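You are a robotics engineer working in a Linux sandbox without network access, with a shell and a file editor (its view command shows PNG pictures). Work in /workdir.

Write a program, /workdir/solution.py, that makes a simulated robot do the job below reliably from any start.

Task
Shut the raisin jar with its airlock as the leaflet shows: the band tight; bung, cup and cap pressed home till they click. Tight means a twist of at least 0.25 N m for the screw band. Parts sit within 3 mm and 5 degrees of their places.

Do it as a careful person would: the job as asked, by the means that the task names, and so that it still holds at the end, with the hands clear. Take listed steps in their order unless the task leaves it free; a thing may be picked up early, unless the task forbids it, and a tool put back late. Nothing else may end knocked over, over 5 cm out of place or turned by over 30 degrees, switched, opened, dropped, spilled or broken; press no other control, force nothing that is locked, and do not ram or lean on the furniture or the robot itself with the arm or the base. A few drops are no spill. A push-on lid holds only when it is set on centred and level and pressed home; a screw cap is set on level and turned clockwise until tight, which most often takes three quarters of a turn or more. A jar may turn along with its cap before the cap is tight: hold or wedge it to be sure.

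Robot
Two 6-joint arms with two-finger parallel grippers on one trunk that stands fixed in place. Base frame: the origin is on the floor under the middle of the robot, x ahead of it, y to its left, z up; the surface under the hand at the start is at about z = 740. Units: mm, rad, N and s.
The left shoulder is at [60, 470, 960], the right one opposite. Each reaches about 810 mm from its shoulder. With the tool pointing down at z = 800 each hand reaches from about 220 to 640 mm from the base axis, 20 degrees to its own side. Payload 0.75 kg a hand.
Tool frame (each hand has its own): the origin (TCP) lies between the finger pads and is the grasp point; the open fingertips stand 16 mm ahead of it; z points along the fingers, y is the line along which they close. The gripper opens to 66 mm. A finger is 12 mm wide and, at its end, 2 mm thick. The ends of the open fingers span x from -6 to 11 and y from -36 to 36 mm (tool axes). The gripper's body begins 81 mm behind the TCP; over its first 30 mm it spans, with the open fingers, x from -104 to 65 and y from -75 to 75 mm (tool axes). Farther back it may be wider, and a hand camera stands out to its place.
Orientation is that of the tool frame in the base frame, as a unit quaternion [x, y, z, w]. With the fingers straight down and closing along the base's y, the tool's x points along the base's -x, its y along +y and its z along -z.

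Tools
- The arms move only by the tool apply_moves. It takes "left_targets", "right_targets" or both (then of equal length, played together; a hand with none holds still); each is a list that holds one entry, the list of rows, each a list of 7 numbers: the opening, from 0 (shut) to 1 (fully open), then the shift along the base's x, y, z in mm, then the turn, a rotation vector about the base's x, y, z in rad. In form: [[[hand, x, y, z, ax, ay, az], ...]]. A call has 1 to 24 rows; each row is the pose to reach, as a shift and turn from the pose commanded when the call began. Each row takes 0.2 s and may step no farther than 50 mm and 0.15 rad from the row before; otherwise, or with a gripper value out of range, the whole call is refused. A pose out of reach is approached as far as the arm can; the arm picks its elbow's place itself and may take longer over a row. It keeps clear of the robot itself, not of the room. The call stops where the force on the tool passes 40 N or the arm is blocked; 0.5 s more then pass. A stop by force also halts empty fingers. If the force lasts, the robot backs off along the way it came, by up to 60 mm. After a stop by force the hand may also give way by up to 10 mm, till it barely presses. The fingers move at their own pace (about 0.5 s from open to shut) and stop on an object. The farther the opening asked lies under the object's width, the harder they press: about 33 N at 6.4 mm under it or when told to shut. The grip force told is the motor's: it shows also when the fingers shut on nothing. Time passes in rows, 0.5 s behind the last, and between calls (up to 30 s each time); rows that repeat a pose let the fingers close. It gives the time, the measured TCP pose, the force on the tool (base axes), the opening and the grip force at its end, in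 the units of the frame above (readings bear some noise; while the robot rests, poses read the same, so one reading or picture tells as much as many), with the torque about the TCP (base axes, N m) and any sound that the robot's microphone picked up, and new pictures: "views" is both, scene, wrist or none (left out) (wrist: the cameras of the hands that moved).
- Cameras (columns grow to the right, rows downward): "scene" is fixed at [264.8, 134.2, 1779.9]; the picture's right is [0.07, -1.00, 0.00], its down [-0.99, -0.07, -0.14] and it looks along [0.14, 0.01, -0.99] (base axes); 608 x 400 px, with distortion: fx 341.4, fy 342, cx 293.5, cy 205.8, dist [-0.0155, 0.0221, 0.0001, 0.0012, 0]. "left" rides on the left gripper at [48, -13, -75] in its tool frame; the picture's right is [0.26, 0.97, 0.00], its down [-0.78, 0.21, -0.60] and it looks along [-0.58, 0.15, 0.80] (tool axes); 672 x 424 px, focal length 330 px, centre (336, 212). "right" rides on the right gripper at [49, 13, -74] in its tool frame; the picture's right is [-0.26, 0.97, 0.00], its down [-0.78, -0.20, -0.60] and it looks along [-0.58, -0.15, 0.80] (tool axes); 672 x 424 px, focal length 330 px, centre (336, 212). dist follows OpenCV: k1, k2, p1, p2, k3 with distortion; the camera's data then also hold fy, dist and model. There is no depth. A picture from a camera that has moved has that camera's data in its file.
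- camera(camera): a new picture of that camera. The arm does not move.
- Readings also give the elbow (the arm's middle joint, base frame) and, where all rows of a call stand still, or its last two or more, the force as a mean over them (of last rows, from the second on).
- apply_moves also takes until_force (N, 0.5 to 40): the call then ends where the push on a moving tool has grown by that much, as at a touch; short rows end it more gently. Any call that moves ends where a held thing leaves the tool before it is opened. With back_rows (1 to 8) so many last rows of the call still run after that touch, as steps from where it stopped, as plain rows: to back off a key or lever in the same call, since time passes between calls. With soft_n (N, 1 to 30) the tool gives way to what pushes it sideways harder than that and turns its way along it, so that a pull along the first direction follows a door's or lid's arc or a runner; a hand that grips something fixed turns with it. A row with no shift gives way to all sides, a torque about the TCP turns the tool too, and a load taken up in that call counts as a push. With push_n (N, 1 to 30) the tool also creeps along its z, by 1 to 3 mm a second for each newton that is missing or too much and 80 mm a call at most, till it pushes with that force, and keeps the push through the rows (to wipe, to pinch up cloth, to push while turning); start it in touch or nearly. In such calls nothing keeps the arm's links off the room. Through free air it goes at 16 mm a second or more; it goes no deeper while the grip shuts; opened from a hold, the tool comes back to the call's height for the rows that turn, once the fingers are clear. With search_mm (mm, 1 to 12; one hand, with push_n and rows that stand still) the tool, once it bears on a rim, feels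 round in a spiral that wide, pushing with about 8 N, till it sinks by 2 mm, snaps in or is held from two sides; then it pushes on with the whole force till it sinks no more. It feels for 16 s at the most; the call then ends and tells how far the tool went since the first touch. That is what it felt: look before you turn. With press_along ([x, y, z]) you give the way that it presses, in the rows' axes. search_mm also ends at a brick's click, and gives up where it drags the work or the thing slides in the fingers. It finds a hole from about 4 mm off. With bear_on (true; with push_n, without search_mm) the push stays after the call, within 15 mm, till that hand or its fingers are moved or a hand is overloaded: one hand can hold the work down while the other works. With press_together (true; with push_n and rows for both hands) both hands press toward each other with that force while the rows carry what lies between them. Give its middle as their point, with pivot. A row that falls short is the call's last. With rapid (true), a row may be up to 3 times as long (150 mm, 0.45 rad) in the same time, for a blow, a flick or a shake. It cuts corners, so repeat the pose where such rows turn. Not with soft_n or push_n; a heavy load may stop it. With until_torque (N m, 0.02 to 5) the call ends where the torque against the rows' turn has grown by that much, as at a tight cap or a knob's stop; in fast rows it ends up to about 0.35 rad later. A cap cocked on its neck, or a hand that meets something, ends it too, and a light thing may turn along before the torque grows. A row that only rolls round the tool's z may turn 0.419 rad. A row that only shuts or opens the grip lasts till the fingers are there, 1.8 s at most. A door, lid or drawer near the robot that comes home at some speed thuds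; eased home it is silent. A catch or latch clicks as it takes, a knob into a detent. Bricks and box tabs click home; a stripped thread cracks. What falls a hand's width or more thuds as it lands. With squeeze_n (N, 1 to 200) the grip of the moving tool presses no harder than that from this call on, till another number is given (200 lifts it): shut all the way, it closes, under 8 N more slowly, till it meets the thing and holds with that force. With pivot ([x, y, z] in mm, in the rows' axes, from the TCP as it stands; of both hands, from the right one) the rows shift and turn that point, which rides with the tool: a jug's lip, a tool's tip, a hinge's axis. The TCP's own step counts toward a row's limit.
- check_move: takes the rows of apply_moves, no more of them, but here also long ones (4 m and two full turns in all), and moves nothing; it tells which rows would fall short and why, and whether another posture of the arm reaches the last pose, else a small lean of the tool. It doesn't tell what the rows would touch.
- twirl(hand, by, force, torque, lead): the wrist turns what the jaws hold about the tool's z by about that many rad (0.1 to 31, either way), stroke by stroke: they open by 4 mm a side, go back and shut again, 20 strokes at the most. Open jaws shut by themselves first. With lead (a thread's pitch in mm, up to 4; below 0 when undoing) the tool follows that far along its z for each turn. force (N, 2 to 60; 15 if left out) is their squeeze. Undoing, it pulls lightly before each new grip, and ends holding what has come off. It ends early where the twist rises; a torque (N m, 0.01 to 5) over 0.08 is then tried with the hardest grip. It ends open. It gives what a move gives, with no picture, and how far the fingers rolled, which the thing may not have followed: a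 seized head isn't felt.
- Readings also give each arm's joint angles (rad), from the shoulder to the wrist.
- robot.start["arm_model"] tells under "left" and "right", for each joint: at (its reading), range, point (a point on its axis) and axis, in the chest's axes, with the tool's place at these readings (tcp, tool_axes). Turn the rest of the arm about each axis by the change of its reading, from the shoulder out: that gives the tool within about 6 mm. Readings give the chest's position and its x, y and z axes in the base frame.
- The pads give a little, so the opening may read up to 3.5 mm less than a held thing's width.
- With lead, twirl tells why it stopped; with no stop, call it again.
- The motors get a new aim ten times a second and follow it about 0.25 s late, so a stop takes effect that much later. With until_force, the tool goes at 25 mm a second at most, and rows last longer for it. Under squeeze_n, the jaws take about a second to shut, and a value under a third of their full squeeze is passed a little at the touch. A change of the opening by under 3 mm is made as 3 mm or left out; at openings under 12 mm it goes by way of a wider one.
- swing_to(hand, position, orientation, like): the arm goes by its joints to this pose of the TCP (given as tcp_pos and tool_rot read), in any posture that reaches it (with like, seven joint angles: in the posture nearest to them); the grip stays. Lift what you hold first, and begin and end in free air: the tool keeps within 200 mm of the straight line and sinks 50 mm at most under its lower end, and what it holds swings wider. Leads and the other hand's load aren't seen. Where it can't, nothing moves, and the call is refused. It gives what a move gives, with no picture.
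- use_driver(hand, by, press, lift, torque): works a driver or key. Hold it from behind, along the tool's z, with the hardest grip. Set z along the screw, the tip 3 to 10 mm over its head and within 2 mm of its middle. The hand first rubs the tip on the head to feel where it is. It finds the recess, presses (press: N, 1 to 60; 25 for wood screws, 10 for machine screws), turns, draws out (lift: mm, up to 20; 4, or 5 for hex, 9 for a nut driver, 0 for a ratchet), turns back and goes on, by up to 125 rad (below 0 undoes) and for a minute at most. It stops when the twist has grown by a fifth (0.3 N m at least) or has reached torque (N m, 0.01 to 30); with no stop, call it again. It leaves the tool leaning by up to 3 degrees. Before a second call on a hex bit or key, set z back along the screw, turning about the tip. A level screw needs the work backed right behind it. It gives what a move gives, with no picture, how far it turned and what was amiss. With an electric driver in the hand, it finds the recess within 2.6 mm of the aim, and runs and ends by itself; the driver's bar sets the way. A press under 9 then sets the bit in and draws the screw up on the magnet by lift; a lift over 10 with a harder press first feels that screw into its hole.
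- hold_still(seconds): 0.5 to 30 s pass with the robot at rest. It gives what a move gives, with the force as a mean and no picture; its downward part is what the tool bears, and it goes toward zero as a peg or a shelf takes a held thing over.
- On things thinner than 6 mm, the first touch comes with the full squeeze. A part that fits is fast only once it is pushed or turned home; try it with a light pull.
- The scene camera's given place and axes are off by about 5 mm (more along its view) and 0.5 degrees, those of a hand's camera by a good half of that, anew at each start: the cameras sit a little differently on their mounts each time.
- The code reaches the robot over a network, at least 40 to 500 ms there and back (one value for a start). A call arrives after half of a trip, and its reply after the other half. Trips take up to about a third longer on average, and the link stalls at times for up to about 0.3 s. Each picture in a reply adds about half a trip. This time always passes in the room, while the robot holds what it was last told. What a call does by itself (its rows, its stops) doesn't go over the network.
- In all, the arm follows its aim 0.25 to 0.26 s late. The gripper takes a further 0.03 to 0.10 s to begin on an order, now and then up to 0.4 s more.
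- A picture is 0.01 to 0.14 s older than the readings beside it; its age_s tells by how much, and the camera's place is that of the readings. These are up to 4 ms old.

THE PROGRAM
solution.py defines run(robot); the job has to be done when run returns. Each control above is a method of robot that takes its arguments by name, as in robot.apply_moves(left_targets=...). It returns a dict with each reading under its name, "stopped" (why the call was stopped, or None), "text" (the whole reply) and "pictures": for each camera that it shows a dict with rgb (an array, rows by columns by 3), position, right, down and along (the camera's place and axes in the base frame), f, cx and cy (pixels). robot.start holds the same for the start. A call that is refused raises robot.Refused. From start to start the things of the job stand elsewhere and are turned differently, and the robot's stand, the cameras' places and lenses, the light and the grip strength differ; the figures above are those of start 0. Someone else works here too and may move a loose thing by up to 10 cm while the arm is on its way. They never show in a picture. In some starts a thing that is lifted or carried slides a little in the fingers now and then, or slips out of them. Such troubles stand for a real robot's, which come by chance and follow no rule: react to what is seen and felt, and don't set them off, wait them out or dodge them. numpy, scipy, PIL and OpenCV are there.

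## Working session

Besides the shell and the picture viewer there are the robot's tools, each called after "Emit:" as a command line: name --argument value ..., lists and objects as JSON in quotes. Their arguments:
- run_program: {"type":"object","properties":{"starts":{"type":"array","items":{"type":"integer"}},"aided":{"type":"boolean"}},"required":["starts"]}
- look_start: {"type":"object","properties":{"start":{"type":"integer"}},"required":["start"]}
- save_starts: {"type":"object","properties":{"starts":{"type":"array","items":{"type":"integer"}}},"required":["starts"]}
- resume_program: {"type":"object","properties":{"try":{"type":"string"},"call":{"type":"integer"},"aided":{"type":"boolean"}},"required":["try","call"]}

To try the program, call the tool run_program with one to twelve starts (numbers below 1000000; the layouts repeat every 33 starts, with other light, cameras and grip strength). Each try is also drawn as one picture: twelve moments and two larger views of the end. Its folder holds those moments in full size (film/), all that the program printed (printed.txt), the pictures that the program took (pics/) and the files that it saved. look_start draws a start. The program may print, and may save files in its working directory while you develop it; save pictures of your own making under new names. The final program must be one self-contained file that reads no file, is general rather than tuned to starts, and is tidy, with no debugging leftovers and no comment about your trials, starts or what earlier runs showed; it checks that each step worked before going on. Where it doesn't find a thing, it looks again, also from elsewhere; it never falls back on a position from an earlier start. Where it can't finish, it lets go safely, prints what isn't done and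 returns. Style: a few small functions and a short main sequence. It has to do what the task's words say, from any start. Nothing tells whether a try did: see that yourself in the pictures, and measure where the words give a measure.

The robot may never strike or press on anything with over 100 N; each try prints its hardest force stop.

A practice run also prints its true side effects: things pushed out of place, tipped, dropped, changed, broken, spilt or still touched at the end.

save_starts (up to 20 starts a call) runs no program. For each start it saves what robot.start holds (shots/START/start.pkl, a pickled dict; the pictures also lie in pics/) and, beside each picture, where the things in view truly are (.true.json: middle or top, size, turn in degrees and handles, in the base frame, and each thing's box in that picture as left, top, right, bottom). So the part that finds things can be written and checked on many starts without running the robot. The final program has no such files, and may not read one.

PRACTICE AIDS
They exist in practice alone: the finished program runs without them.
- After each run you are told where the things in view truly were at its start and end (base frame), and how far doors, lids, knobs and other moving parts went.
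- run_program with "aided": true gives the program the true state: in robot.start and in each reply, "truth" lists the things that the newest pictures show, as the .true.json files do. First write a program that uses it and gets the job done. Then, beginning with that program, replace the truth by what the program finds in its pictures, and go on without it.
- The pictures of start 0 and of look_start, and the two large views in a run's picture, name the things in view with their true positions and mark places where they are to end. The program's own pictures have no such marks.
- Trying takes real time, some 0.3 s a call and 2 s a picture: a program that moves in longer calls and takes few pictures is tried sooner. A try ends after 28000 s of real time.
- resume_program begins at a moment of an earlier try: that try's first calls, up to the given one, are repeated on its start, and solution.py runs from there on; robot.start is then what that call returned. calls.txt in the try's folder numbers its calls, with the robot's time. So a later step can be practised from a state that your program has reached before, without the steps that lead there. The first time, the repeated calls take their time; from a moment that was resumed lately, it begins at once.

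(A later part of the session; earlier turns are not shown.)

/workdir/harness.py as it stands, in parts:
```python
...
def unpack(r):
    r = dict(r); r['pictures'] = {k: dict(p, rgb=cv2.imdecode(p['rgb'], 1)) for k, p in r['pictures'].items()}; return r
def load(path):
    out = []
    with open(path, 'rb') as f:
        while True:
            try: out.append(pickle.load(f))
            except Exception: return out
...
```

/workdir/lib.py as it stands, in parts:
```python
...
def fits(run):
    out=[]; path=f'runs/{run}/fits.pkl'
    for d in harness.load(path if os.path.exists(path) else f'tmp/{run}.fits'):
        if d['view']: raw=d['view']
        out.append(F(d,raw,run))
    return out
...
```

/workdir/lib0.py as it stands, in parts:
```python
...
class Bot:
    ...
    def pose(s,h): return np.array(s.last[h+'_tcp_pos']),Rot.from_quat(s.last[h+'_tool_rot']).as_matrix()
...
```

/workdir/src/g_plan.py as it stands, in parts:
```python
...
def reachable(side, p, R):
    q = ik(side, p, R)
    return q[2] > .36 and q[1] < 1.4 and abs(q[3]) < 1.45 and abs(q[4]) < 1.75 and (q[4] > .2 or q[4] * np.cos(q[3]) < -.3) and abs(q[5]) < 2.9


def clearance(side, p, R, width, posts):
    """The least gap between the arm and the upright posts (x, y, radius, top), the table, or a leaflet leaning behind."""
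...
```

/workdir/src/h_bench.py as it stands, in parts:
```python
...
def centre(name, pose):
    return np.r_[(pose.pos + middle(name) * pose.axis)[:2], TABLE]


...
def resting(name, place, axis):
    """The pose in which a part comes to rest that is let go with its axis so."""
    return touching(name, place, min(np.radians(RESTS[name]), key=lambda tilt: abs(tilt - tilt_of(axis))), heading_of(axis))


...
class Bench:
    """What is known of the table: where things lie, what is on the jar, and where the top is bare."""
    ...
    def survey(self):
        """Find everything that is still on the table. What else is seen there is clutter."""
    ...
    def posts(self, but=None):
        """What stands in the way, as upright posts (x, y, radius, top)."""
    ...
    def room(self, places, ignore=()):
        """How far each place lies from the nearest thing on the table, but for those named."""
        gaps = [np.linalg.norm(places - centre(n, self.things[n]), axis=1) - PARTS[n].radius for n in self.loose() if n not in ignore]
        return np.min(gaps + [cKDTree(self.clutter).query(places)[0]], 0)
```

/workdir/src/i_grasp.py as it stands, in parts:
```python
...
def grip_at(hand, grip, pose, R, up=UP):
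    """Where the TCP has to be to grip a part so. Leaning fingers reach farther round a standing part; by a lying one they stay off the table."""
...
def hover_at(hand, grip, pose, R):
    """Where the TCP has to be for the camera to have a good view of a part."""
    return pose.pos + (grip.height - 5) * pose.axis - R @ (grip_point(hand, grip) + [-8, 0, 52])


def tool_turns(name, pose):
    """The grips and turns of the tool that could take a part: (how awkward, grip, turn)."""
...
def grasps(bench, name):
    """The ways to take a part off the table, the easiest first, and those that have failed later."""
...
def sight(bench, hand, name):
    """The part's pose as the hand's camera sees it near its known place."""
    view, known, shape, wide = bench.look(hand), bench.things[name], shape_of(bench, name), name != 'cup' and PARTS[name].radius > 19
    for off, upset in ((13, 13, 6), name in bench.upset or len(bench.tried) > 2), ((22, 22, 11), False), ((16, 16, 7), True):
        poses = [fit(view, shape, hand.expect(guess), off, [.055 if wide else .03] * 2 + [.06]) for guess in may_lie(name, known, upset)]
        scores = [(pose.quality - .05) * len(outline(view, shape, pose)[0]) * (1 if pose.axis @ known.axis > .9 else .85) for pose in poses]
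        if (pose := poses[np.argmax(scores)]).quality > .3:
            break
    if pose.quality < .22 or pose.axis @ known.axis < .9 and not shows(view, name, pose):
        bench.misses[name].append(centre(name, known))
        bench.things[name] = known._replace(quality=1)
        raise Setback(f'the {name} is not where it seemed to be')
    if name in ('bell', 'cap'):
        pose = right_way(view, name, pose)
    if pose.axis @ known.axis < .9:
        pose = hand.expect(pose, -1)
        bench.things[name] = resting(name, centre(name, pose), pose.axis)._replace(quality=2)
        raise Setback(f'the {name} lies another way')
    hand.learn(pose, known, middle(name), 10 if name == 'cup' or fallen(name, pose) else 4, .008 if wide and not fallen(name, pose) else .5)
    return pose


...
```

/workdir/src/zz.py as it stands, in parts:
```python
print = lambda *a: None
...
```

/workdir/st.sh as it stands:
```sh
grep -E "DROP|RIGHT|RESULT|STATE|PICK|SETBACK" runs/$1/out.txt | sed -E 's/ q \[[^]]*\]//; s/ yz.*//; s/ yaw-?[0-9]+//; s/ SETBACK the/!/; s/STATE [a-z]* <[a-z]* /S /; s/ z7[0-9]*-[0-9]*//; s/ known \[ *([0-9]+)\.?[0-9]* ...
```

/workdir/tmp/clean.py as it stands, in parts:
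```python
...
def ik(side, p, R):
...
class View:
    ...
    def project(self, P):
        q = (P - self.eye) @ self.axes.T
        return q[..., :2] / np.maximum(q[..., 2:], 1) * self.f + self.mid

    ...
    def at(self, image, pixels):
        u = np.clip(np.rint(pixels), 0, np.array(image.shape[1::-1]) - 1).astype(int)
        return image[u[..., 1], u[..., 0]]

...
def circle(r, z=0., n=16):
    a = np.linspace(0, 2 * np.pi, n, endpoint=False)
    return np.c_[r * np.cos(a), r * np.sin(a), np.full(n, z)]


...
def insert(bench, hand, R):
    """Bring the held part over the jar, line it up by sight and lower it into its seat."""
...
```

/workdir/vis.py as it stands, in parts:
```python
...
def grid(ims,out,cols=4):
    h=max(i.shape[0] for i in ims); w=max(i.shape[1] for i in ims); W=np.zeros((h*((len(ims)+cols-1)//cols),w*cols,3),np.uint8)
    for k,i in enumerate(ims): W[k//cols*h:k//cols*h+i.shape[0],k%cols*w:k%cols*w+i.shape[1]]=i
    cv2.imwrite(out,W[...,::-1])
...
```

Emit:
run_program --starts '[9,13,20,21,17]' --aided true

```text
start 9: the program ran to its end; ended at 1345 s after 581 calls; force stops 0; side effects: none; picture: runs/034_start9/film.png
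truly, at the start (base frame, mm): raisin jar middle [436.0, -159.0, 799.0], turned 73.0 degrees; stoneware weight middle [495.0, -33.0, 752.0], turned -13.0 degrees; jar seal middle [300.0, 8.0, 745.0], turned -87.0 degrees; lid disc middle [548.0, -103.0, 750.0], turned 2.0 degrees; airlock bell middle [375.0, -334.0, 755.0], turned 55.0 degrees; screw band middle [337.0, -167.0, 750.0], turned -175.0 degrees; bored bung middle [555.0, -242.0, 749.0], turned 54.0 degrees; airlock cup middle [487.0, 58.0, 756.0], turned -18.0 degrees; vent cap middle [237.0, -89.0, 746.0], turned 64.0 degrees; dried starter pack middle [285.0, 175.0, 748.0], turned -4.0 degrees; salt pack middle [395.0, 175.0, 748.0], turned 5.0 degrees; airlock block middle [490.0, -270.0, 750.0], turned -90.0 degrees; malt tin middle [495.0, 180.0, 748.0], turned -90.0 degrees; brown mailer right inner wall middle [351.0, 279.0, 741.0], turned to -0.0 degrees (shut 90.0, open 0.0); brown mailer right wall top middle [351.0, 312.0, 741.0], turned to -0.0 degrees (shut 90.0, open 0.0); mill deck middle [440.0, -693.0, 758.0], turned -90.0 degrees
truly, at the end (base frame, mm): raisin jar middle [436.0, -159.0, 799.0], turned 73.0 degrees; stoneware weight middle [352.0, 126.0, 752.0], turned -1.0 degrees; jar seal middle [432.0, -6.0, 745.0], turned -173.0 degrees; lid disc middle [407.0, 52.0, 750.0], turned 119.0 degrees; airlock bell middle [375.0, -334.0, 755.0], turned 55.0 degrees; screw band middle [579.0, -253.0, 750.0], turned -59.0 degrees; bored bung middle [361.0, -66.0, 749.0], turned 13.0 degrees; airlock cup middle [487.0, 58.0, 756.0], turned -18.0 degrees; vent cap middle [237.0, -89.0, 746.0], turned 64.0 degrees; brown mailer left front ear middle [270.0, 583.0, 742.0], turned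 to 0.0 degrees (shut 90.0, open 0.0); brown mailer left outer wall middle [351.0, 594.0, 742.0], turned to 0.0 degrees (shut 90.0, open 0.0); brown mailer left wall top middle [351.0, 628.0, 742.0], turned to -0.0 degrees (shut 90.0, open 0.0); brown mailer front wall middle [269.0, 470.0, 741.0], turned to 0.0 degrees (shut 90.0, open 0.0); brown mailer middle [351.0, 470.0, 742.0], turned -90.0 degrees; brown mailer left inner wall middle [351.0, 661.0, 742.0], turned to -0.0 degrees (shut 90.0, open 0.0); brown mailer left back ear middle [432.0, 583.0, 742.0], turned to 0.0 degrees (shut 90.0, open 0.0)
truly, parts that move: brown mailer right inner wall turns from 90 (shut) to 0 (open) degrees: -0 at the start, -0 to -0 on the way, 0 at the end; brown mailer right wall top turns from 90 (shut) to 0 (open) degrees: -0 at the start, -0 to -0 on the way, -0 at the end; brown mailer left front ear turns from 90 (shut) to 0 (open) degrees: -0 at the start, -0 to -0 on the way, 0 at the end; brown mailer left outer wall turns from 90 (shut) to 0 (open) degrees: -0 at the start, -0 to -0 on the way, 0 at the end; brown mailer left wall top turns from 90 (shut) to 0 (open) degrees: -0 at the start, -0 to -0 on the way, -0 at the end; brown mailer front wall turns from 90 (shut) to 0 (open) degrees: 0 at the start, 0 to 0 on the way, 0 at the end; brown mailer left inner wall turns from 90 (shut) to 0 (open) degrees: -0 at the start, -0 to -0 on the way, -0 at the end; brown mailer left back ear turns from 90 (shut) to 0 (open) degrees: 0 at the start, 0 to 0 on the way, 0 at the end

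start 13: the program ran to its end; ended at 1953 s after 889 calls; force stops 0; side effects: none; picture: runs/034_start13/film.png
truly, at the start (base frame, mm): raisin jar middle [395.0, 4.0, 799.0], turned -149.0 degrees; stoneware weight middle [290.0, 19.0, 752.0], turned 7.0 degrees; jar seal middle [296.0, 132.0, 745.0], turned -46.0 degrees; lid disc middle [515.0, 130.0, 750.0], turned 47.0 degrees; airlock bell middle [358.0, 247.0, 755.0], turned -129.0 degrees; screw band middle [406.0, -141.0, 750.0], turned -160.0 degrees; bored bung middle [314.0, 204.0, 749.0], turned -167.0 degrees; airlock cup middle [570.0, -3.0, 756.0], turned 65.0 degrees; vent cap middle [213.0, 34.0, 746.0], turned 145.0 degrees; salt pack middle [395.0, 325.0, 748.0], turned 5.0 degrees; dried starter pack middle [285.0, 325.0, 748.0], turned -4.0 degrees; airlock block middle [490.0, -120.0, 750.0], turned -90.0 degrees; malt tin middle [495.0, 330.0, 748.0], turned -90.0 degrees; brown mailer right inner wall middle [351.0, 429.0, 741.0], turned to -0.0 degrees (shut 90.0, open 0.0); brown mailer right wall top middle [351.0, 462.0, 741.0], turned to -0.0 degrees (shut 90.0, open 0.0); brown mailer right outer wall middle [351.0, 496.0, 741.0], turned to -0.0 degrees (shut 90.0, open 0.0)
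truly, at the end (base frame, mm): 
truly, parts that move: brown mailer right inner wall turns from 90 (shut) to 0 (open) degrees: -0 at the start, -0 to -0 on the way, -0 at the end; brown mailer right wall top turns from 90 (shut) to 0 (open) degrees: -0 at the start, -0 to -0 on the way, -0 at the end; brown mailer right outer wall turns from 90 (shut) to 0 (open) degrees: -0 at the start, -0 to -0 on the way, -0 at the end; brown mailer right front ear turns from 90 (shut) to 0 (open) degrees: -0 at the start, -0 to -0 on the way, -0 at the end; brown mailer front wall turns from 90 (shut) to 0 (open) degrees: 0 at the start, 0 to 0 on the way, 0 at the end; brown mailer right back ear turns from 90 (shut) to 0 (open) degrees: 0 at the start, 0 to 0 on the way, 0 at the end; brown mailer back wall turns from 90 (shut) to 0 (open) degrees: -0 at the start, -0 to -0 on the way, -0 at the end; brown mailer left front ear turns from 90 (shut) to 0 (open) degrees: -0 at the start, -0 to -0 on the way, -0 at the end

start 20: the program ran to its end; ended at 2580 s after 952 calls; force stops 0; side effects: none; picture: runs/034_start20/film.png
truly, at the start (base frame, mm): raisin jar middle [372.0, 38.0, 799.0], turned -40.0 degrees; stoneware weight middle [345.0, 147.0, 752.0], turned 76.0 degrees; jar seal middle [362.0, -104.0, 745.0], turned 19.0 degrees; lid disc middle [524.0, 90.0, 750.0], turned -152.0 degrees; airlock bell middle [371.0, -189.0, 755.0], turned 156.0 degrees; screw band middle [461.0, -174.0, 750.0], turned -84.0 degrees; bored bung middle [461.0, 212.0, 749.0], turned 3.0 degrees; airlock cup middle [488.0, -73.0, 756.0], turned -1.0 degrees; vent cap middle [304.0, -179.0, 746.0], turned 16.0 degrees; dried starter pack middle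 [335.0, 275.0, 748.0], turned -4.0 degrees; salt pack middle [445.0, 275.0, 748.0], turned 5.0 degrees; airlock block middle [540.0, -170.0, 750.0], turned -90.0 degrees; malt tin middle [545.0, 280.0, 748.0], turned -90.0 degrees; brown mailer right inner wall middle [401.0, 379.0, 741.0], turned to -0.0 degrees (shut 90.0, open 0.0); brown mailer right wall top middle [401.0, 412.0, 741.0], turned to -0.0 degrees (shut 90.0, open 0.0)
truly, at the end (base frame, mm): 
truly, parts that move: brown mailer right inner wall turns from 90 (shut) to 0 (open) degrees: -0 at the start, -0 to -0 on the way, -0 at the end; brown mailer right wall top turns from 90 (shut) to 0 (open) degrees: -0 at the start, -0 to -0 on the way, -0 at the end; brown mailer front wall turns from 90 (shut) to 0 (open) degrees: 0 at the start, 0 to 0 on the way, 0 at the end; brown mailer right front ear turns from 90 (shut) to 0 (open) degrees: -0 at the start, -0 to -0 on the way, -0 at the end; brown mailer right outer wall turns from 90 (shut) to 0 (open) degrees: -0 at the start, -0 to -0 on the way, -0 at the end; brown mailer left outer wall turns from 90 (shut) to 0 (open) degrees: -0 at the start, -0 to -0 on the way, -0 at the end; brown mailer back wall turns from 90 (shut) to 0 (open) degrees: -0 at the start, -0 to -0 on the way, -0 at the end; brown mailer left front ear turns from 90 (shut) to 0 (open) degrees: -0 at the start, -0 to -0 on the way, -0 at the end

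start 21: the program ran to its end; ended at 1790 s after 676 calls; force stops 0; side effects: none; picture: runs/034_start21/film.png
truly, at the start (base frame, mm): raisin jar middle [494.0, -156.0, 799.0], turned -48.0 degrees; stoneware weight middle [396.0, -215.0, 752.0], turned -106.0 degrees; jar seal middle [249.0, -111.0, 745.0], turned 75.0 degrees; lid disc middle [530.0, 79.0, 750.0], turned -115.0 degrees; airlock bell middle [445.0, -42.0, 755.0], turned 88.0 degrees; screw band middle [334.0, -74.0, 750.0], turned -95.0 degrees; bored bung middle [324.0, -4.0, 749.0], turned -89.0 degrees; airlock cup middle [327.0, -260.0, 756.0], turned -109.0 degrees; vent cap middle [254.0, -205.0, 746.0], turned -64.0 degrees; salt pack middle [395.0, 175.0, 748.0], turned 5.0 degrees; dried starter pack middle [285.0, 175.0, 748.0], turned -4.0 degrees; malt tin middle [495.0, 180.0, 748.0], turned -90.0 degrees; brown mailer right inner wall middle [351.0, 279.0, 741.0], turned to -0.0 degrees (shut 90.0, open 0.0); leaflet middle [688.0, -120.0, 873.0], turned -92.0 degrees; brown mailer right wall top middle [351.0, 312.0, 741.0], turned to -0.0 degrees (shut 90.0, open 0.0); airlock block middle [490.0, -270.0, 750.0], turned -90.0 degrees
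truly, at the end (base frame, mm): raisin jar middle [494.0, -156.0, 799.0], turned -48.0 degrees; stoneware weight middle [384.0, -111.0, 752.0], turned 8.0 degrees; jar seal middle [249.0, -111.0, 745.0], turned 75.0 degrees; lid disc middle [471.0, 139.0, 750.0], turned -118.0 degrees; airlock bell middle [362.0, 116.0, 750.0], turned -29.0 degrees; screw band middle [398.0, 26.0, 750.0], turned 95.0 degrees; bored bung middle [324.0, -4.0, 749.0], turned -89.0 degrees; airlock cup middle [327.0, -260.0, 756.0], turned -109.0 degrees; vent cap middle [408.0, -207.0, 746.0], turned -143.0 degrees; brown mailer left front ear middle [270.0, 582.0, 741.0], turned to -0.0 degrees (shut 90.0, open 0.0); brown mailer left outer wall middle [351.0, 594.0, 741.0], turned to -0.0 degrees (shut 90.0, open 0.0); brown mailer left wall top middle [351.0, 628.0, 741.0], turned to -0.0 degrees (shut 90.0, open 0.0); brown mailer front wall middle [269.0, 470.0, 741.0], turned to 0.0 degrees (shut 90.0, open 0.0); brown mailer middle [351.0, 470.0, 741.0], turned -90.0 degrees; brown mailer left inner wall middle [351.0, 661.0, 741.0], turned to -0.0 degrees (shut 90.0, open 0.0); brown mailer left back ear middle [432.0, 582.0, 741.0], turned to 0.0 degrees (shut 90.0, open 0.0)
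truly, parts that move: brown mailer right inner wall turns from 90 (shut) to 0 (open) degrees: -0 at the start, -0 to -0 on the way, -0 at the end; brown mailer right wall top turns from 90 (shut) to 0 (open) degrees: -0 at the start, -0 to -0 on the way, -0 at the end; brown mailer left front ear turns from 90 (shut) to 0 (open) degrees: -0 at the start, -0 to -0 on the way, -0 at the end; brown mailer left outer wall turns from 90 (shut) to 0 (open) degrees: -0 at the start, -0 to -0 on the way, -0 at the end; brown mailer left wall top turns from 90 (shut) to 0 (open) degrees: -0 at the start, -0 to -0 on the way, -0 at the end; brown mailer front wall turns from 90 (shut) to 0 (open) degrees: 0 at the start, 0 to 0 on the way, 0 at the end; brown mailer left inner wall turns from 90 (shut) to 0 (open) degrees: -0 at the start, -0 to -0 on the way, -0 at the end; brown mailer left back ear turns from 90 (shut) to 0 (open) degrees: 0 at the start, 0 to 0 on the way, 0 at the end

start 17: the program ran to its end; ended at 1630 s after 625 calls; force stops 0; side effects: none; picture: runs/034_start17/film.png
truly, at the start (base frame, mm): raisin jar middle [510.0, 123.0, 799.0], turned -22.0 degrees; stoneware weight middle [522.0, -131.0, 752.0], turned -39.0 degrees; jar seal middle [344.0, -152.0, 745.0], turned 86.0 degrees; lid disc middle [450.0, -32.0, 750.0], turned 133.0 degrees; airlock bell middle [457.0, -147.0, 755.0], turned -6.0 degrees; screw band middle [363.0, -72.0, 750.0], turned 91.0 degrees; bored bung middle [356.0, 14.0, 749.0], turned 21.0 degrees; airlock cup middle [338.0, -212.0, 756.0], turned -14.0 degrees; vent cap middle [368.0, 116.0, 746.0], turned 116.0 degrees; salt pack middle [395.0, 225.0, 748.0], turned 5.0 degrees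; dried starter pack middle [285.0, 225.0, 748.0], turned -4.0 degrees; malt tin middle [495.0, 230.0, 748.0], turned -90.0 degrees; brown mailer right inner wall middle [351.0, 329.0, 741.0], turned to -0.0 degrees (shut 90.0, open 0.0); brown mailer right wall top middle [351.0, 362.0, 741.0], turned to -0.0 degrees (shut 90.0, open 0.0); brown mailer right outer wall middle [351.0, 396.0, 741.0], turned to -0.0 degrees (shut 90.0, open 0.0); brown mailer right back ear middle [432.0, 408.0, 741.0], turned to 0.0 degrees (shut 90.0, open 0.0)
truly, at the end (base frame, mm): raisin jar middle [510.0, 123.0, 799.0], turned -22.0 degrees; stoneware weight middle [598.0, 208.0, 752.0], turned 9.0 degrees; jar seal middle [476.0, -41.0, 755.0], turned -99.0 degrees; lid disc middle [450.0, -32.0, 750.0], turned 133.0 degrees; airlock bell middle [406.0, 64.0, 755.0], turned -77.0 degrees; screw band middle [363.0, -72.0, 750.0], turned 91.0 degrees; bored bung middle [385.0, 74.0, 751.0], turned -55.0 degrees; airlock cup middle [338.0, -212.0, 756.0], turned -14.0 degrees; vent cap middle [340.0, 124.0, 746.0], turned 28.0 degrees; mill deck middle [440.0, -643.0, 758.0], turned -90.0 degrees; deck rest middle [440.0, -643.0, 746.0], turned -90.0 degrees; notched side panel middle [564.0, -652.0, 783.0], turned -90.0 degrees; plain back panel middle [600.0, -652.0, 783.0], turned -90.0 degrees; panel rack middle [600.0, -652.0, 750.0], turned -90.0 degrees; notched side panel middle [636.0, -652.0, 783.0], turned -90.0 degrees; dried starter pack middle [285.0, 225.0, 748.0], turned -4.0 degrees
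truly, parts that move: brown mailer right inner wall turns from 90 (shut) to 0 (open) degrees: -0 at the start, -0 to -0 on the way, -0 at the end; brown mailer right wall top turns from 90 (shut) to 0 (open) degrees: -0 at the start, -0 to -0 on the way, -0 at the end; brown mailer right outer wall turns from 90 (shut) to 0 (open) degrees: -0 at the start, -0 to -0 on the way, -0 at the end; brown mailer right back ear turns from 90 (shut) to 0 (open) degrees: 0 at the start, 0 to 0 on the way, 0 at the end; brown mailer front wall turns from 90 (shut) to 0 (open) degrees: 0 at the start, 0 to 0 on the way, 0 at the end; brown mailer left outer wall turns from 90 (shut) to 0 (open) degrees: -0 at the start, -0 to -0 on the way, -0 at the end; brown mailer back wall turns from 90 (shut) to 0 (open) degrees: -0 at the start, -0 to -0 on the way, -0 at the end; brown mailer left back ear turns from 90 (shut) to 0 (open) degrees: 0 at the start, 0 to 0 on the way, 0 at the end
```

```bash
cd /workdir; for s in 9 13 17 20 21; do echo == $s; bash st.sh 034_start$s | sed -E 's/[0-9]+ (S|P|DROP|RIGHT|RESULT)/\1/g; s/ is not where it seemed to be/ MISS/g; s/ lies another way/ OTHER/g; s/DROP ([a-z]*)[^R]*RIGHT [a-z]* <[a-z]* /\n\1: /g; s/tilt/t/g; s/ k[0-9]*,-?[0-9]*//g' ; done
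```

```text
== 9

bung: 340,255 t62>|S 340,255 t62> 0|Pl0|36! bung OTHER|S 340,255 t62> 62|Pl24|S 403,-11 t62> 62|Pr8|S 363,-66 t0> 0|Pr8|RESULT bung True <bung 361,-66 t0>|
seal: 313,74 t180>|S 313,74 t180> 0|Pr8|145! seal OTHER|S 313,74 t180> 180|Pl50|S 382,63 t180> 0|Pl0|188! seal OTHER|S 382,63 t180> 180|Pr50|S 432,-8 t180> 0|Pr0|227! seal OTHER|S 432,-8 t180> 180|Pl50|S 360,81 t180> 0|Pl0|267! seal OTHER|S 360,81 t180> 180|Pr50|S 433,-1 t180> 0|Pr8|RESULT seal True <seal 431,-3 t180>|
disc: 406,50 t0>|S 406,50 t0> 0|Pl0|RESULT disc True <disc 407,52 t0>|
band: 309,24 t180>|S 309,24 t180> 0|Pr0|429! band OTHER|S 309,24 t180> 180|Pl50|S 304,-195 t90> 90|Pr50|S 582,-252 t0> 0|Pr0|RESULT band True <band 579,-253 t0>|
weight: 351,124 t0>|S 351,124 t0> 0|Pl0|RESULT weight True <weight 352,126 t0>|
== 13

seal: 438,79 t180>|S 438,79 t180> 0|Pl16|34! seal OTHER|S 438,79 t180> 180|Pl50|S 367,149 t180> 0|Pl0|76! seal OTHER|S 367,149 t180> 180|Pl50|S 384,169 t180> 0|Pl0|117! seal OTHER|S 384,169 t180> 180|Pl50|S 429,205 t180> 180|Pl50|S 559,260 t180> 180|Pl50|S 429,203 t180> 0|Pl0|216! seal OTHER|S 429,203 t180> 180|Pl50|S 363,149 t180> 0|Pl0|256! seal OTHER|S 363,149 t180> 180|Pl50|S 378,174 t180> 0|Pl0|297! seal OTHER|S 378,174 t180> 180|Pl50|S 422,209 t180> 0|Pl0|335! seal OTHER|S 422,209 t180> 180|Pl50|S 374,145 t180> 180|Pl50|S 421,206 t180> 0|Pl0|407! seal OTHER|RESULT seal False <seal 421,206 t180>|
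disc: 619,29 t167>|S 619,29 t167> 0|Pr45|466! disc MISS|S 619,29 t167> 0|SETBACK no grasp|S 619,29 t167> 0|Pl50|476! disc MISS|S 619,29 t167> 0|SETBACK no grasp|S 619,29 t167> 0|Pl45|534! disc MISS|S 619,29 t167> 0|SETBACK no grasp|S 619,29 t167> 0|SETBACK no grasp|S 619,29 t167> 0|SETBACK no grasp|RESULT disc False <disc 619,29 t167>|
band: 349,-178 t180>|S 349,-178 t180> 0|Pr0|644! band MISS|S 349,-178 t180> 0|Pr0|651! band MISS|S 349,-178 t180> 0|SETBACK no grasp|S 349,-178 t180> 0|SETBACK no grasp|S 349,-178 t180> 0|SETBACK no grasp|S 349,-178 t180> 0|SETBACK no grasp|S 349,-178 t180> 0|SETBACK no grasp|S 349,-178 t180> 0|SETBACK no grasp|RESULT band False <band 349,-178 t180>|
weight: 505,105 z815-873 til|S 505,105 z815-873 t81> 0|Pl0|RESULT weight True <weight 505,105 z815-8|DROP bell|Pl0|Pl16|877! bell OTHER|RIGHT bell <bell 358,247 t0>|S 358,247 t0> 90|881! bell cannot be reached|S 358,247 t0> 90|882! bell cannot be reached|S 358,247 t0> 90|883! bell cannot be reached|S 358,247 t0> 90|884! bell cannot be reached|S 358,247 t0> 90|885! bell cannot be reached|S 358,247 t0> 90|886! bell cannot be reached|S 358,247 t0> 90|887! bell cannot be reached|S 358,247 t0> 90|888! bell cannot be reached|RESULT bell False <bell 358,247 t0>|
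== 17

weight: 416,58 t138>|S 416,58 t138> 0|Pl8|37! weight OTHER|S 416,58 t138> 138|Pl8|S 593,261 t180> 90|Pl8|74! weight OTHER|S 593,261 t180> 180|Pl50|S 590,210 t92> 90|Pl16|S 595,306 t92> 90|Pl24|S 598,208 t0> 0|Pl16|RESULT weight True <weight 598,208 t0>|
bell: 485,-148 t90>|S 485,-148 t90> 0|Pr0|214! bell OTHER|S 485,-148 t90> 90|Pr8|S 409,59 t0> 0|Pl8|RESULT bell True <bell 406,64 t0>|
cap: 392,161 t90>|S 392,161 t90> 0|Pl0|291! cap MISS|S 392,161 t90> 0|Pl8|298! cap OTHER|S 392,161 t90> 90|Pl50|S 339,122 t0> 0|Pl0|RESULT cap True <cap 340,124 t0>|
bung: 385,74 t62>|S 385,74 t62> 0|Pl0|381! bung OTHER|S 385,74 t62> 62|385! bung cannot be reached|S 385,74 t62> 62|386! bung cannot be reached|S 385,74 t62> 62|387! bung cannot be reached|S 385,74 t62> 62|388! bung cannot be reached|S 385,74 t62> 62|389! bung cannot be reached|S 385,74 t62> 62|390! bung cannot be reached|S 385,74 t62> 62|391! bung cannot be reached|RESULT bung False <bung 385,74 t62>|
seal: 476,-41 t33>|S 476,-41 t33> 0|Pr8|446! seal MISS|S 476,-41 t33> 0|Pr24|455! seal MISS|S 476,-41 t33> 0|SETBACK no grasp|S 476,-41 t33> 0|Pr16|513! seal MISS|S 476,-41 t33> 0|Pl24|546! seal MISS|S 476,-41 t33> 0|SETBACK no grasp|S 476,-41 t33> 0|SETBACK no grasp|S 476,-41 t33> 0|SETBACK no grasp|RESULT seal False <seal 476,-41 t33>|
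== 20

cap: 372,-218 t180>|S 372,-218 t180> 0|Pr0|36! cap OTHER|S 372,-218 t180> 180|Pr39|S 571,19 t180> 90|Pr32|74! cap OTHER|S 571,19 t180> 180|Pl39|S 541,178 t90> 90|Pl8|S 608,353 t0> 0|Pl0|RESULT cap True <cap 606,353 t0>|
bung: 396,104 t62>|S 396,104 t62> 0|Pl24|189! bung OTHER|S 396,104 t62> 62|192! bung cannot be reached|S 396,104 t62> 62|193! bung cannot be reached|S 396,104 t62> 62|194! bung cannot be reached|S 396,104 t62> 62|195! bung cannot be reached|S 396,104 t62> 62|196! bung cannot be reached|S 396,104 t62> 62|197! bung cannot be reached|S 396,104 t62> 62|198! bung cannot be reached|RESULT bung False <bung 396,104 t62>|
seal: 356,-13 t63>|S 356,-13 t63> 0|SETBACK not found|S 356,-13 t63> 0|SETBACK not found|S 356,-13 t63> 0|SETBACK not found|S 356,-13 t63> 0|SETBACK not found|S 356,-13 t63> 0|SETBACK not found|S 356,-13 t63> 0|SETBACK not found|S 356,-13 t63> 0|SETBACK not found|S 356,-13 t63> 0|SETBACK not found|RESULT seal False <seal 356,-13 t63>|
disc: 588,47 t180>|S 588,47 t180> 0|Pl32|491! fingers missed the disc|S 587,49 t180> 0|Pl32|513! fingers missed the disc|S 587,49 t180> 0|Pl32|521! disc OTHER|S 587,49 t180> 180|Pl50|S 493,95 t180> 0|Pl0|570! fingers missed the disc|S 491,96 t180> 0|Pl0|579! disc OTHER|S 491,96 t180> 180|Pl50|SETBACK stopped in row 4 (left hand): the|S 499,99 t180> 0|Pl0|620! fingers missed the disc|S 499,101 t180> 0|Pl0|643! fingers missed the disc|RESULT disc False <disc 497,102 t180>|
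band: 461,-174 t0>|S 461,-174 t0> 0|SETBACK no grasp|S 461,-174 t0> 0|Pr45|790! band MISS|S 461,-174 t0> 0|Pr45|823! band MISS|S 461,-174 t0> 0|SETBACK not found|S 461,-174 t0> 0|SETBACK not found|S 461,-174 t0> 0|SETBACK not found|S 461,-174 t0> 0|SETBACK not found|S 461,-174 t0> 0|SETBACK not found|RESULT band False <band 461,-174 t0>|
== 21

disc: 471,137 t0>|S 471,137 t0> 0|Pl0|RESULT disc True <disc 471,139 t0>|
band: 398,26 t180>|S 398,26 t180> 0|Pl0|111! band MISS|S 398,26 t180> 0|Pr16|144! band MISS|S 398,26 t180> 0|Pr8|177! band MISS|S 398,26 t180> 0|Pl0|211! band OTHER|S 398,26 t180> 0|Pl0|245! band MISS|S 398,26 t180> 0|SETBACK not found|S 398,26 t180> 0|Pr16|303! band OTHER|S 398,26 t180> 0|SETBACK not found|RESULT band False <band 398,26 t180>|
weight: 343,-108 t138>|S 343,-108 t138> 0|Pr0|361! weight OTHER|S 343,-108 t138> 138|Pr24|S 388,-107 t0> 90|Pr8|401! weight OTHER|S 388,-107 t0> 0|Pr0|RESULT weight True <weight 384,-111 t0|
bell: 362,116 t90>|S 362,116 t90> 0|Pl0|455! bell OTHER|S 362,116 t90> 90|458! bell cannot be reached|S 362,116 t90> 90|459! bell cannot be reached|S 362,116 t90> 90|Pl39|465! bell OTHER|S 362,116 t90> 90|469! bell cannot be reached|S 362,116 t90> 90|470! bell cannot be reached|S 362,116 t90> 90|471! bell cannot be reached|S 362,116 t90> 90|472! bell cannot be reached|RESULT bell False <bell 362,116 t90>|
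cap: 308,56 t180>|S 308,56 t180> 0|Pr8|530! cap OTHER|S 308,56 t180> 180|Pl50|S 514,-27 t90> 90|Pl32|S 435,-68 t87> 90|Pr8|S 412,-302 t90> 90|622! cap cannot be reached|S 412,-302 t90> 90|623! cap cannot be reached|S 412,-302 t90> 90|Pr50|S 410,-208 t0> 0|Pr24|RESULT cap True <cap 408,-207 t0>|
```

```bash
cd /workdir; ls -d runs/02[3-9]* runs/030* runs/032* | wc -l; grep -HE "SETBACK.*(slipped|shifted|left the tool|leaves|lost)|thud" runs/02[0-9]*/out.txt runs/030*/out.txt runs/032*/out.txt | sed -E 's/runs.//; s/.out.txt//; s/ F \[.*\{/ {/' | cut -c1-150
```

```text
55
025_start37:[172]   jaws/true_up t292.8 [451.3 159.8 879.7] aim [460.7 170.4 874.3] {'heard': 'thud'}
025_start47:[41]   follow/travel t70.9 [398.7 -44.7 916.1] aim [398.7 -44.7 916.1] {'heard': 'thud', 'stopped in row 6 (right hand)': 'the held thing 
025_start47:[41] SETBACK stopped in row 6 (right hand): the held thing left the tool
025_start64:[18] SETBACK stopped in row 7 (left hand): the held thing left the tool
026_start43:[435]   jaws/let_go t740.7 [ 530.5 -229.3  929.5] aim [ 464.6 -283.1  739.3] {'heard': 'thud'}
030_start58:[410] SETBACK stopped in row 6 (left hand): the held thing left the tool
030_start64:[42] SETBACK stopped in row 5 (left hand): the held thing left the tool
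030_start64:[582] SETBACK stopped in row 1 (right hand): the held thing left the tool
```

```bash
cd /workdir; cat > tmp/cr.py <<'E'
import sys; sys.path.insert(0,'.')
from lib import *
def bench_at(run,c):
    T=harness.load(f'runs/{run}/tape.pkl'); rb=type('R',(),{'start':harness.unpack(T[0][2]),'camera':lambda s,camera:harness.unpack(T[c][2])})(); b=Bench(rb); b.survey(); return b
if __name__=='__main__':
  ims=[]
  for run,c,name in (('034_start20',192,'bung'),('034_start17',385,'bung'),('034_start21',458,'bell'),('034_start21',622,'cap')):
    b=bench_at(run,c); f=max((f for f in fits(run) if f.name==name and c-45<f.call<c and f.pose.axis[2]<.9),key=lambda f:(f.call,f.pose.quality)); k=b.things[name]
    b.things[name]=p=resting(name,centre(name,k),f.pose.axis); at=centre(name,p)
    print(run,name,at,p.axis.round(2).tolist(),len(list(grasps(b,name))),'room',b.room(at[None],[name]),'clutter',np.linalg.norm(b.clutter-at,axis=1).min().round(), {n:round(np.linalg.norm(centre(n,q)-at)) for n,q in b.things.items() if np.linalg.norm(centre(n,q)-at)<110})
    for aw,g,R in tool_turns(name,p)[:2]:
        for h in b.hands:
            t=grip_at(h,g,p,R); print('  ',h.side,t-at,reachable(h.side,t,R),round(clearance(h.side,t,R,g.opening,b.posts(name)),1),round(clearance(h.side,hover_at(h,g,p,R),R,g.opening,b.posts(name)),1),np.round(ik(h.side,t,R),2).tolist())
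    v=b.first; im=cv2.resize(v.rgb,None,fx=3,fy=3,interpolation=cv2.INTER_CUBIC)
    for u in v.project(b.clutter)*3+1: cv2.circle(im,tuple(map(int,u)),1,(255,0,255),-1)
    u=(v.project(at)*3).astype(int); ims.append(im[max(u[1]-170,0):,max(u[0]-170,0):][:340,:340])
  grid(ims,'tmp/s.png',4)
E
python3 tmp/cr.py
```

```text
034_start20 bung [386.  99. 740.] [-0.85, 0.25, 0.47] 0 room [27.7] clutter 116.0 {'jar': 68, 'weight': 60, 'bung': 0}
   left [-7.4  2.2 27.9] True -25.1 -9.9 [-0.86, 0.93, 1.27, -0.0, 0.94, 2.57]
   right [-7.4  2.2 27.9] False -25.1 -9.9 [1.06, 1.56, 0.0, 0.0, 1.58, -1.8]
   left [-3.6  1.  27.9] True -21.3 -9.9 [-0.85, 0.94, 1.25, 0.0, 0.95, -0.57]
   right [-3.6  1.  27.9] False -21.3 -9.9 [1.06, 1.56, 0.0, -0.0, 1.58, 1.34]
034_start17 bung [383.  75. 740.] [0.04, 0.88, 0.47] 0 room [12.8] clutter 127.0 {'bung': 0, 'bell': 23, 'cap': 66}
   left [ 0.3  7.7 27.9] True -3.0 32.0 [-0.88, 0.97, 1.17, 0.0, 0.99, -2.4]
   right [ 0.3  7.7 27.9] False -3.0 32.0 [1.04, 1.56, 0.0, 0.0, 1.58, -0.49]
   left [ 0.2  3.7 27.9] True -3.0 32.0 [-0.88, 0.98, 1.16, -0.0, 1.0, 0.73]
   right [ 0.2  3.7 27.9] False -3.0 32.0 [1.04, 1.56, 0.0, -0.0, 1.58, 2.65]
034_start21 bell [368. 120. 740.] [0.54, 0.84, 0.0] 0 room [24.2] clutter 24.0 {'band': 95, 'bell': 0}
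   left [ 1.1  1.7 23.6] True -0.3 38.6 [-0.85, 0.88, 1.39, 0.0, 0.88, -1.85]
   right [ 1.1  1.7 23.6] False -0.3 38.6 [1.09, 1.57, 0.0, -0.0, 1.58, 0.08]
   left [-1.1 -1.7 23.6] True -1.5 41.6 [-0.85, 0.88, 1.38, -0.0, 0.88, 1.28]
   right [-1.1 -1.7 23.6] False -1.5 41.6 [1.09, 1.57, 0.0, 0.0, 1.58, -3.06]
034_start21 cap [ 422. -297.  740.] [0.02, -1.0, 0.0] 22 room [33.6] clutter 34.0 {'cup': 102, 'cap': 0, 'block': 82}
   left [ 0.  -2.  33.2] False 18.3 43.9 [-1.13, 1.56, 0.0, -0.0, 1.59, 0.42]
   right [ 0.  -2.  33.2] True 18.3 43.9 [0.44, 0.7, 1.7, -0.0, 0.74, 1.99]
   left [-0.   2.  33.2] False 17.5 47.2 [-1.13, 1.56, 0.0, 0.0, 1.59, -2.72]
   right [-0.   2.  33.2] True 17.5 47.2 [0.45, 0.7, 1.69, 0.0, 0.75, -1.15]
```

View /workdir/tmp/s.png

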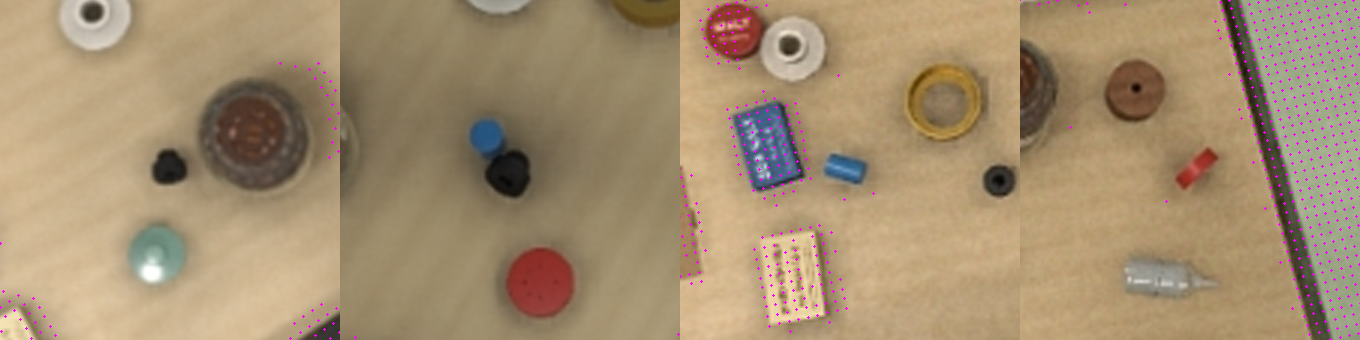

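```bash
cd /workdir && ls && ls src old && wc -l src/* && cat build.sh
```

```text
__pycache__
ba.py
ba2.py
ba3.py
be.py
build.sh
c1.py
c2.py
c3.py
c4.py
c5.py
c6.py
dry.py
dry.sh
ed.py
ev.py
ex1.py
ex2.py
ex3.py
ex4.py
ex5.py
fing.py
fing2.py
harness.py
kin.py
lay.py
lg.sh
lib.py
lib0.py
off.py
old
pic.py
pics
refit.py
refits.py
replay.py
rg.sh
runs
sheet.py
shots
show.py
sm.py
solution.py
src
st.sh
start0
sv.py
t1.py
t10.py
t12.py
t13.py
t14.py
t15.py
t16.py
t2.py
t3.py
t4.py
t5.py
t6.py
t7.py
t8.py
t9.py
tmp
tp.py
vis.py
old:
a_motion.py
b_plan.py
clean_025.py
dev.py
e1.py
e2.py
e2lib.py
e3.py
e4.py
e5.py
src_024
src_025
src_026
src_030
src_031
zz_backlash.py

src:
a_motion.py
b_parts.py
c_view.py
d_find.py
e_fit.py
f_hand.py
g_plan.py
h_bench.py
i_grasp.py
j_steps.py
zz.py
  166 src/a_motion.py
   30 src/b_parts.py
   53 src/c_view.py
   54 src/d_find.py
  131 src/e_fit.py
   75 src/f_hand.py
   74 src/g_plan.py
  150 src/h_bench.py
  302 src/i_grasp.py
  345 src/j_steps.py
   48 src/zz.py
 1428 total
#!/bin/bash
# build.sh final | dev | resume RUN CALL
cd /workdir; cat src/[a-z]_*.py > tmp/clean.py; cp tmp/clean.py solution.py
[ "$1" = final ] && exit
[ -f src/zz.py ] && cat src/zz.py >> solution.py
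R=None; [ "$1" = resume ] && R="('$2', $3)"
cat >> solution.py <<F


import sys; sys.path.insert(0, '/workdir')
import harness
_run = run
def run(robot): harness.drive(globals(), _run, robot, $R)
F
```

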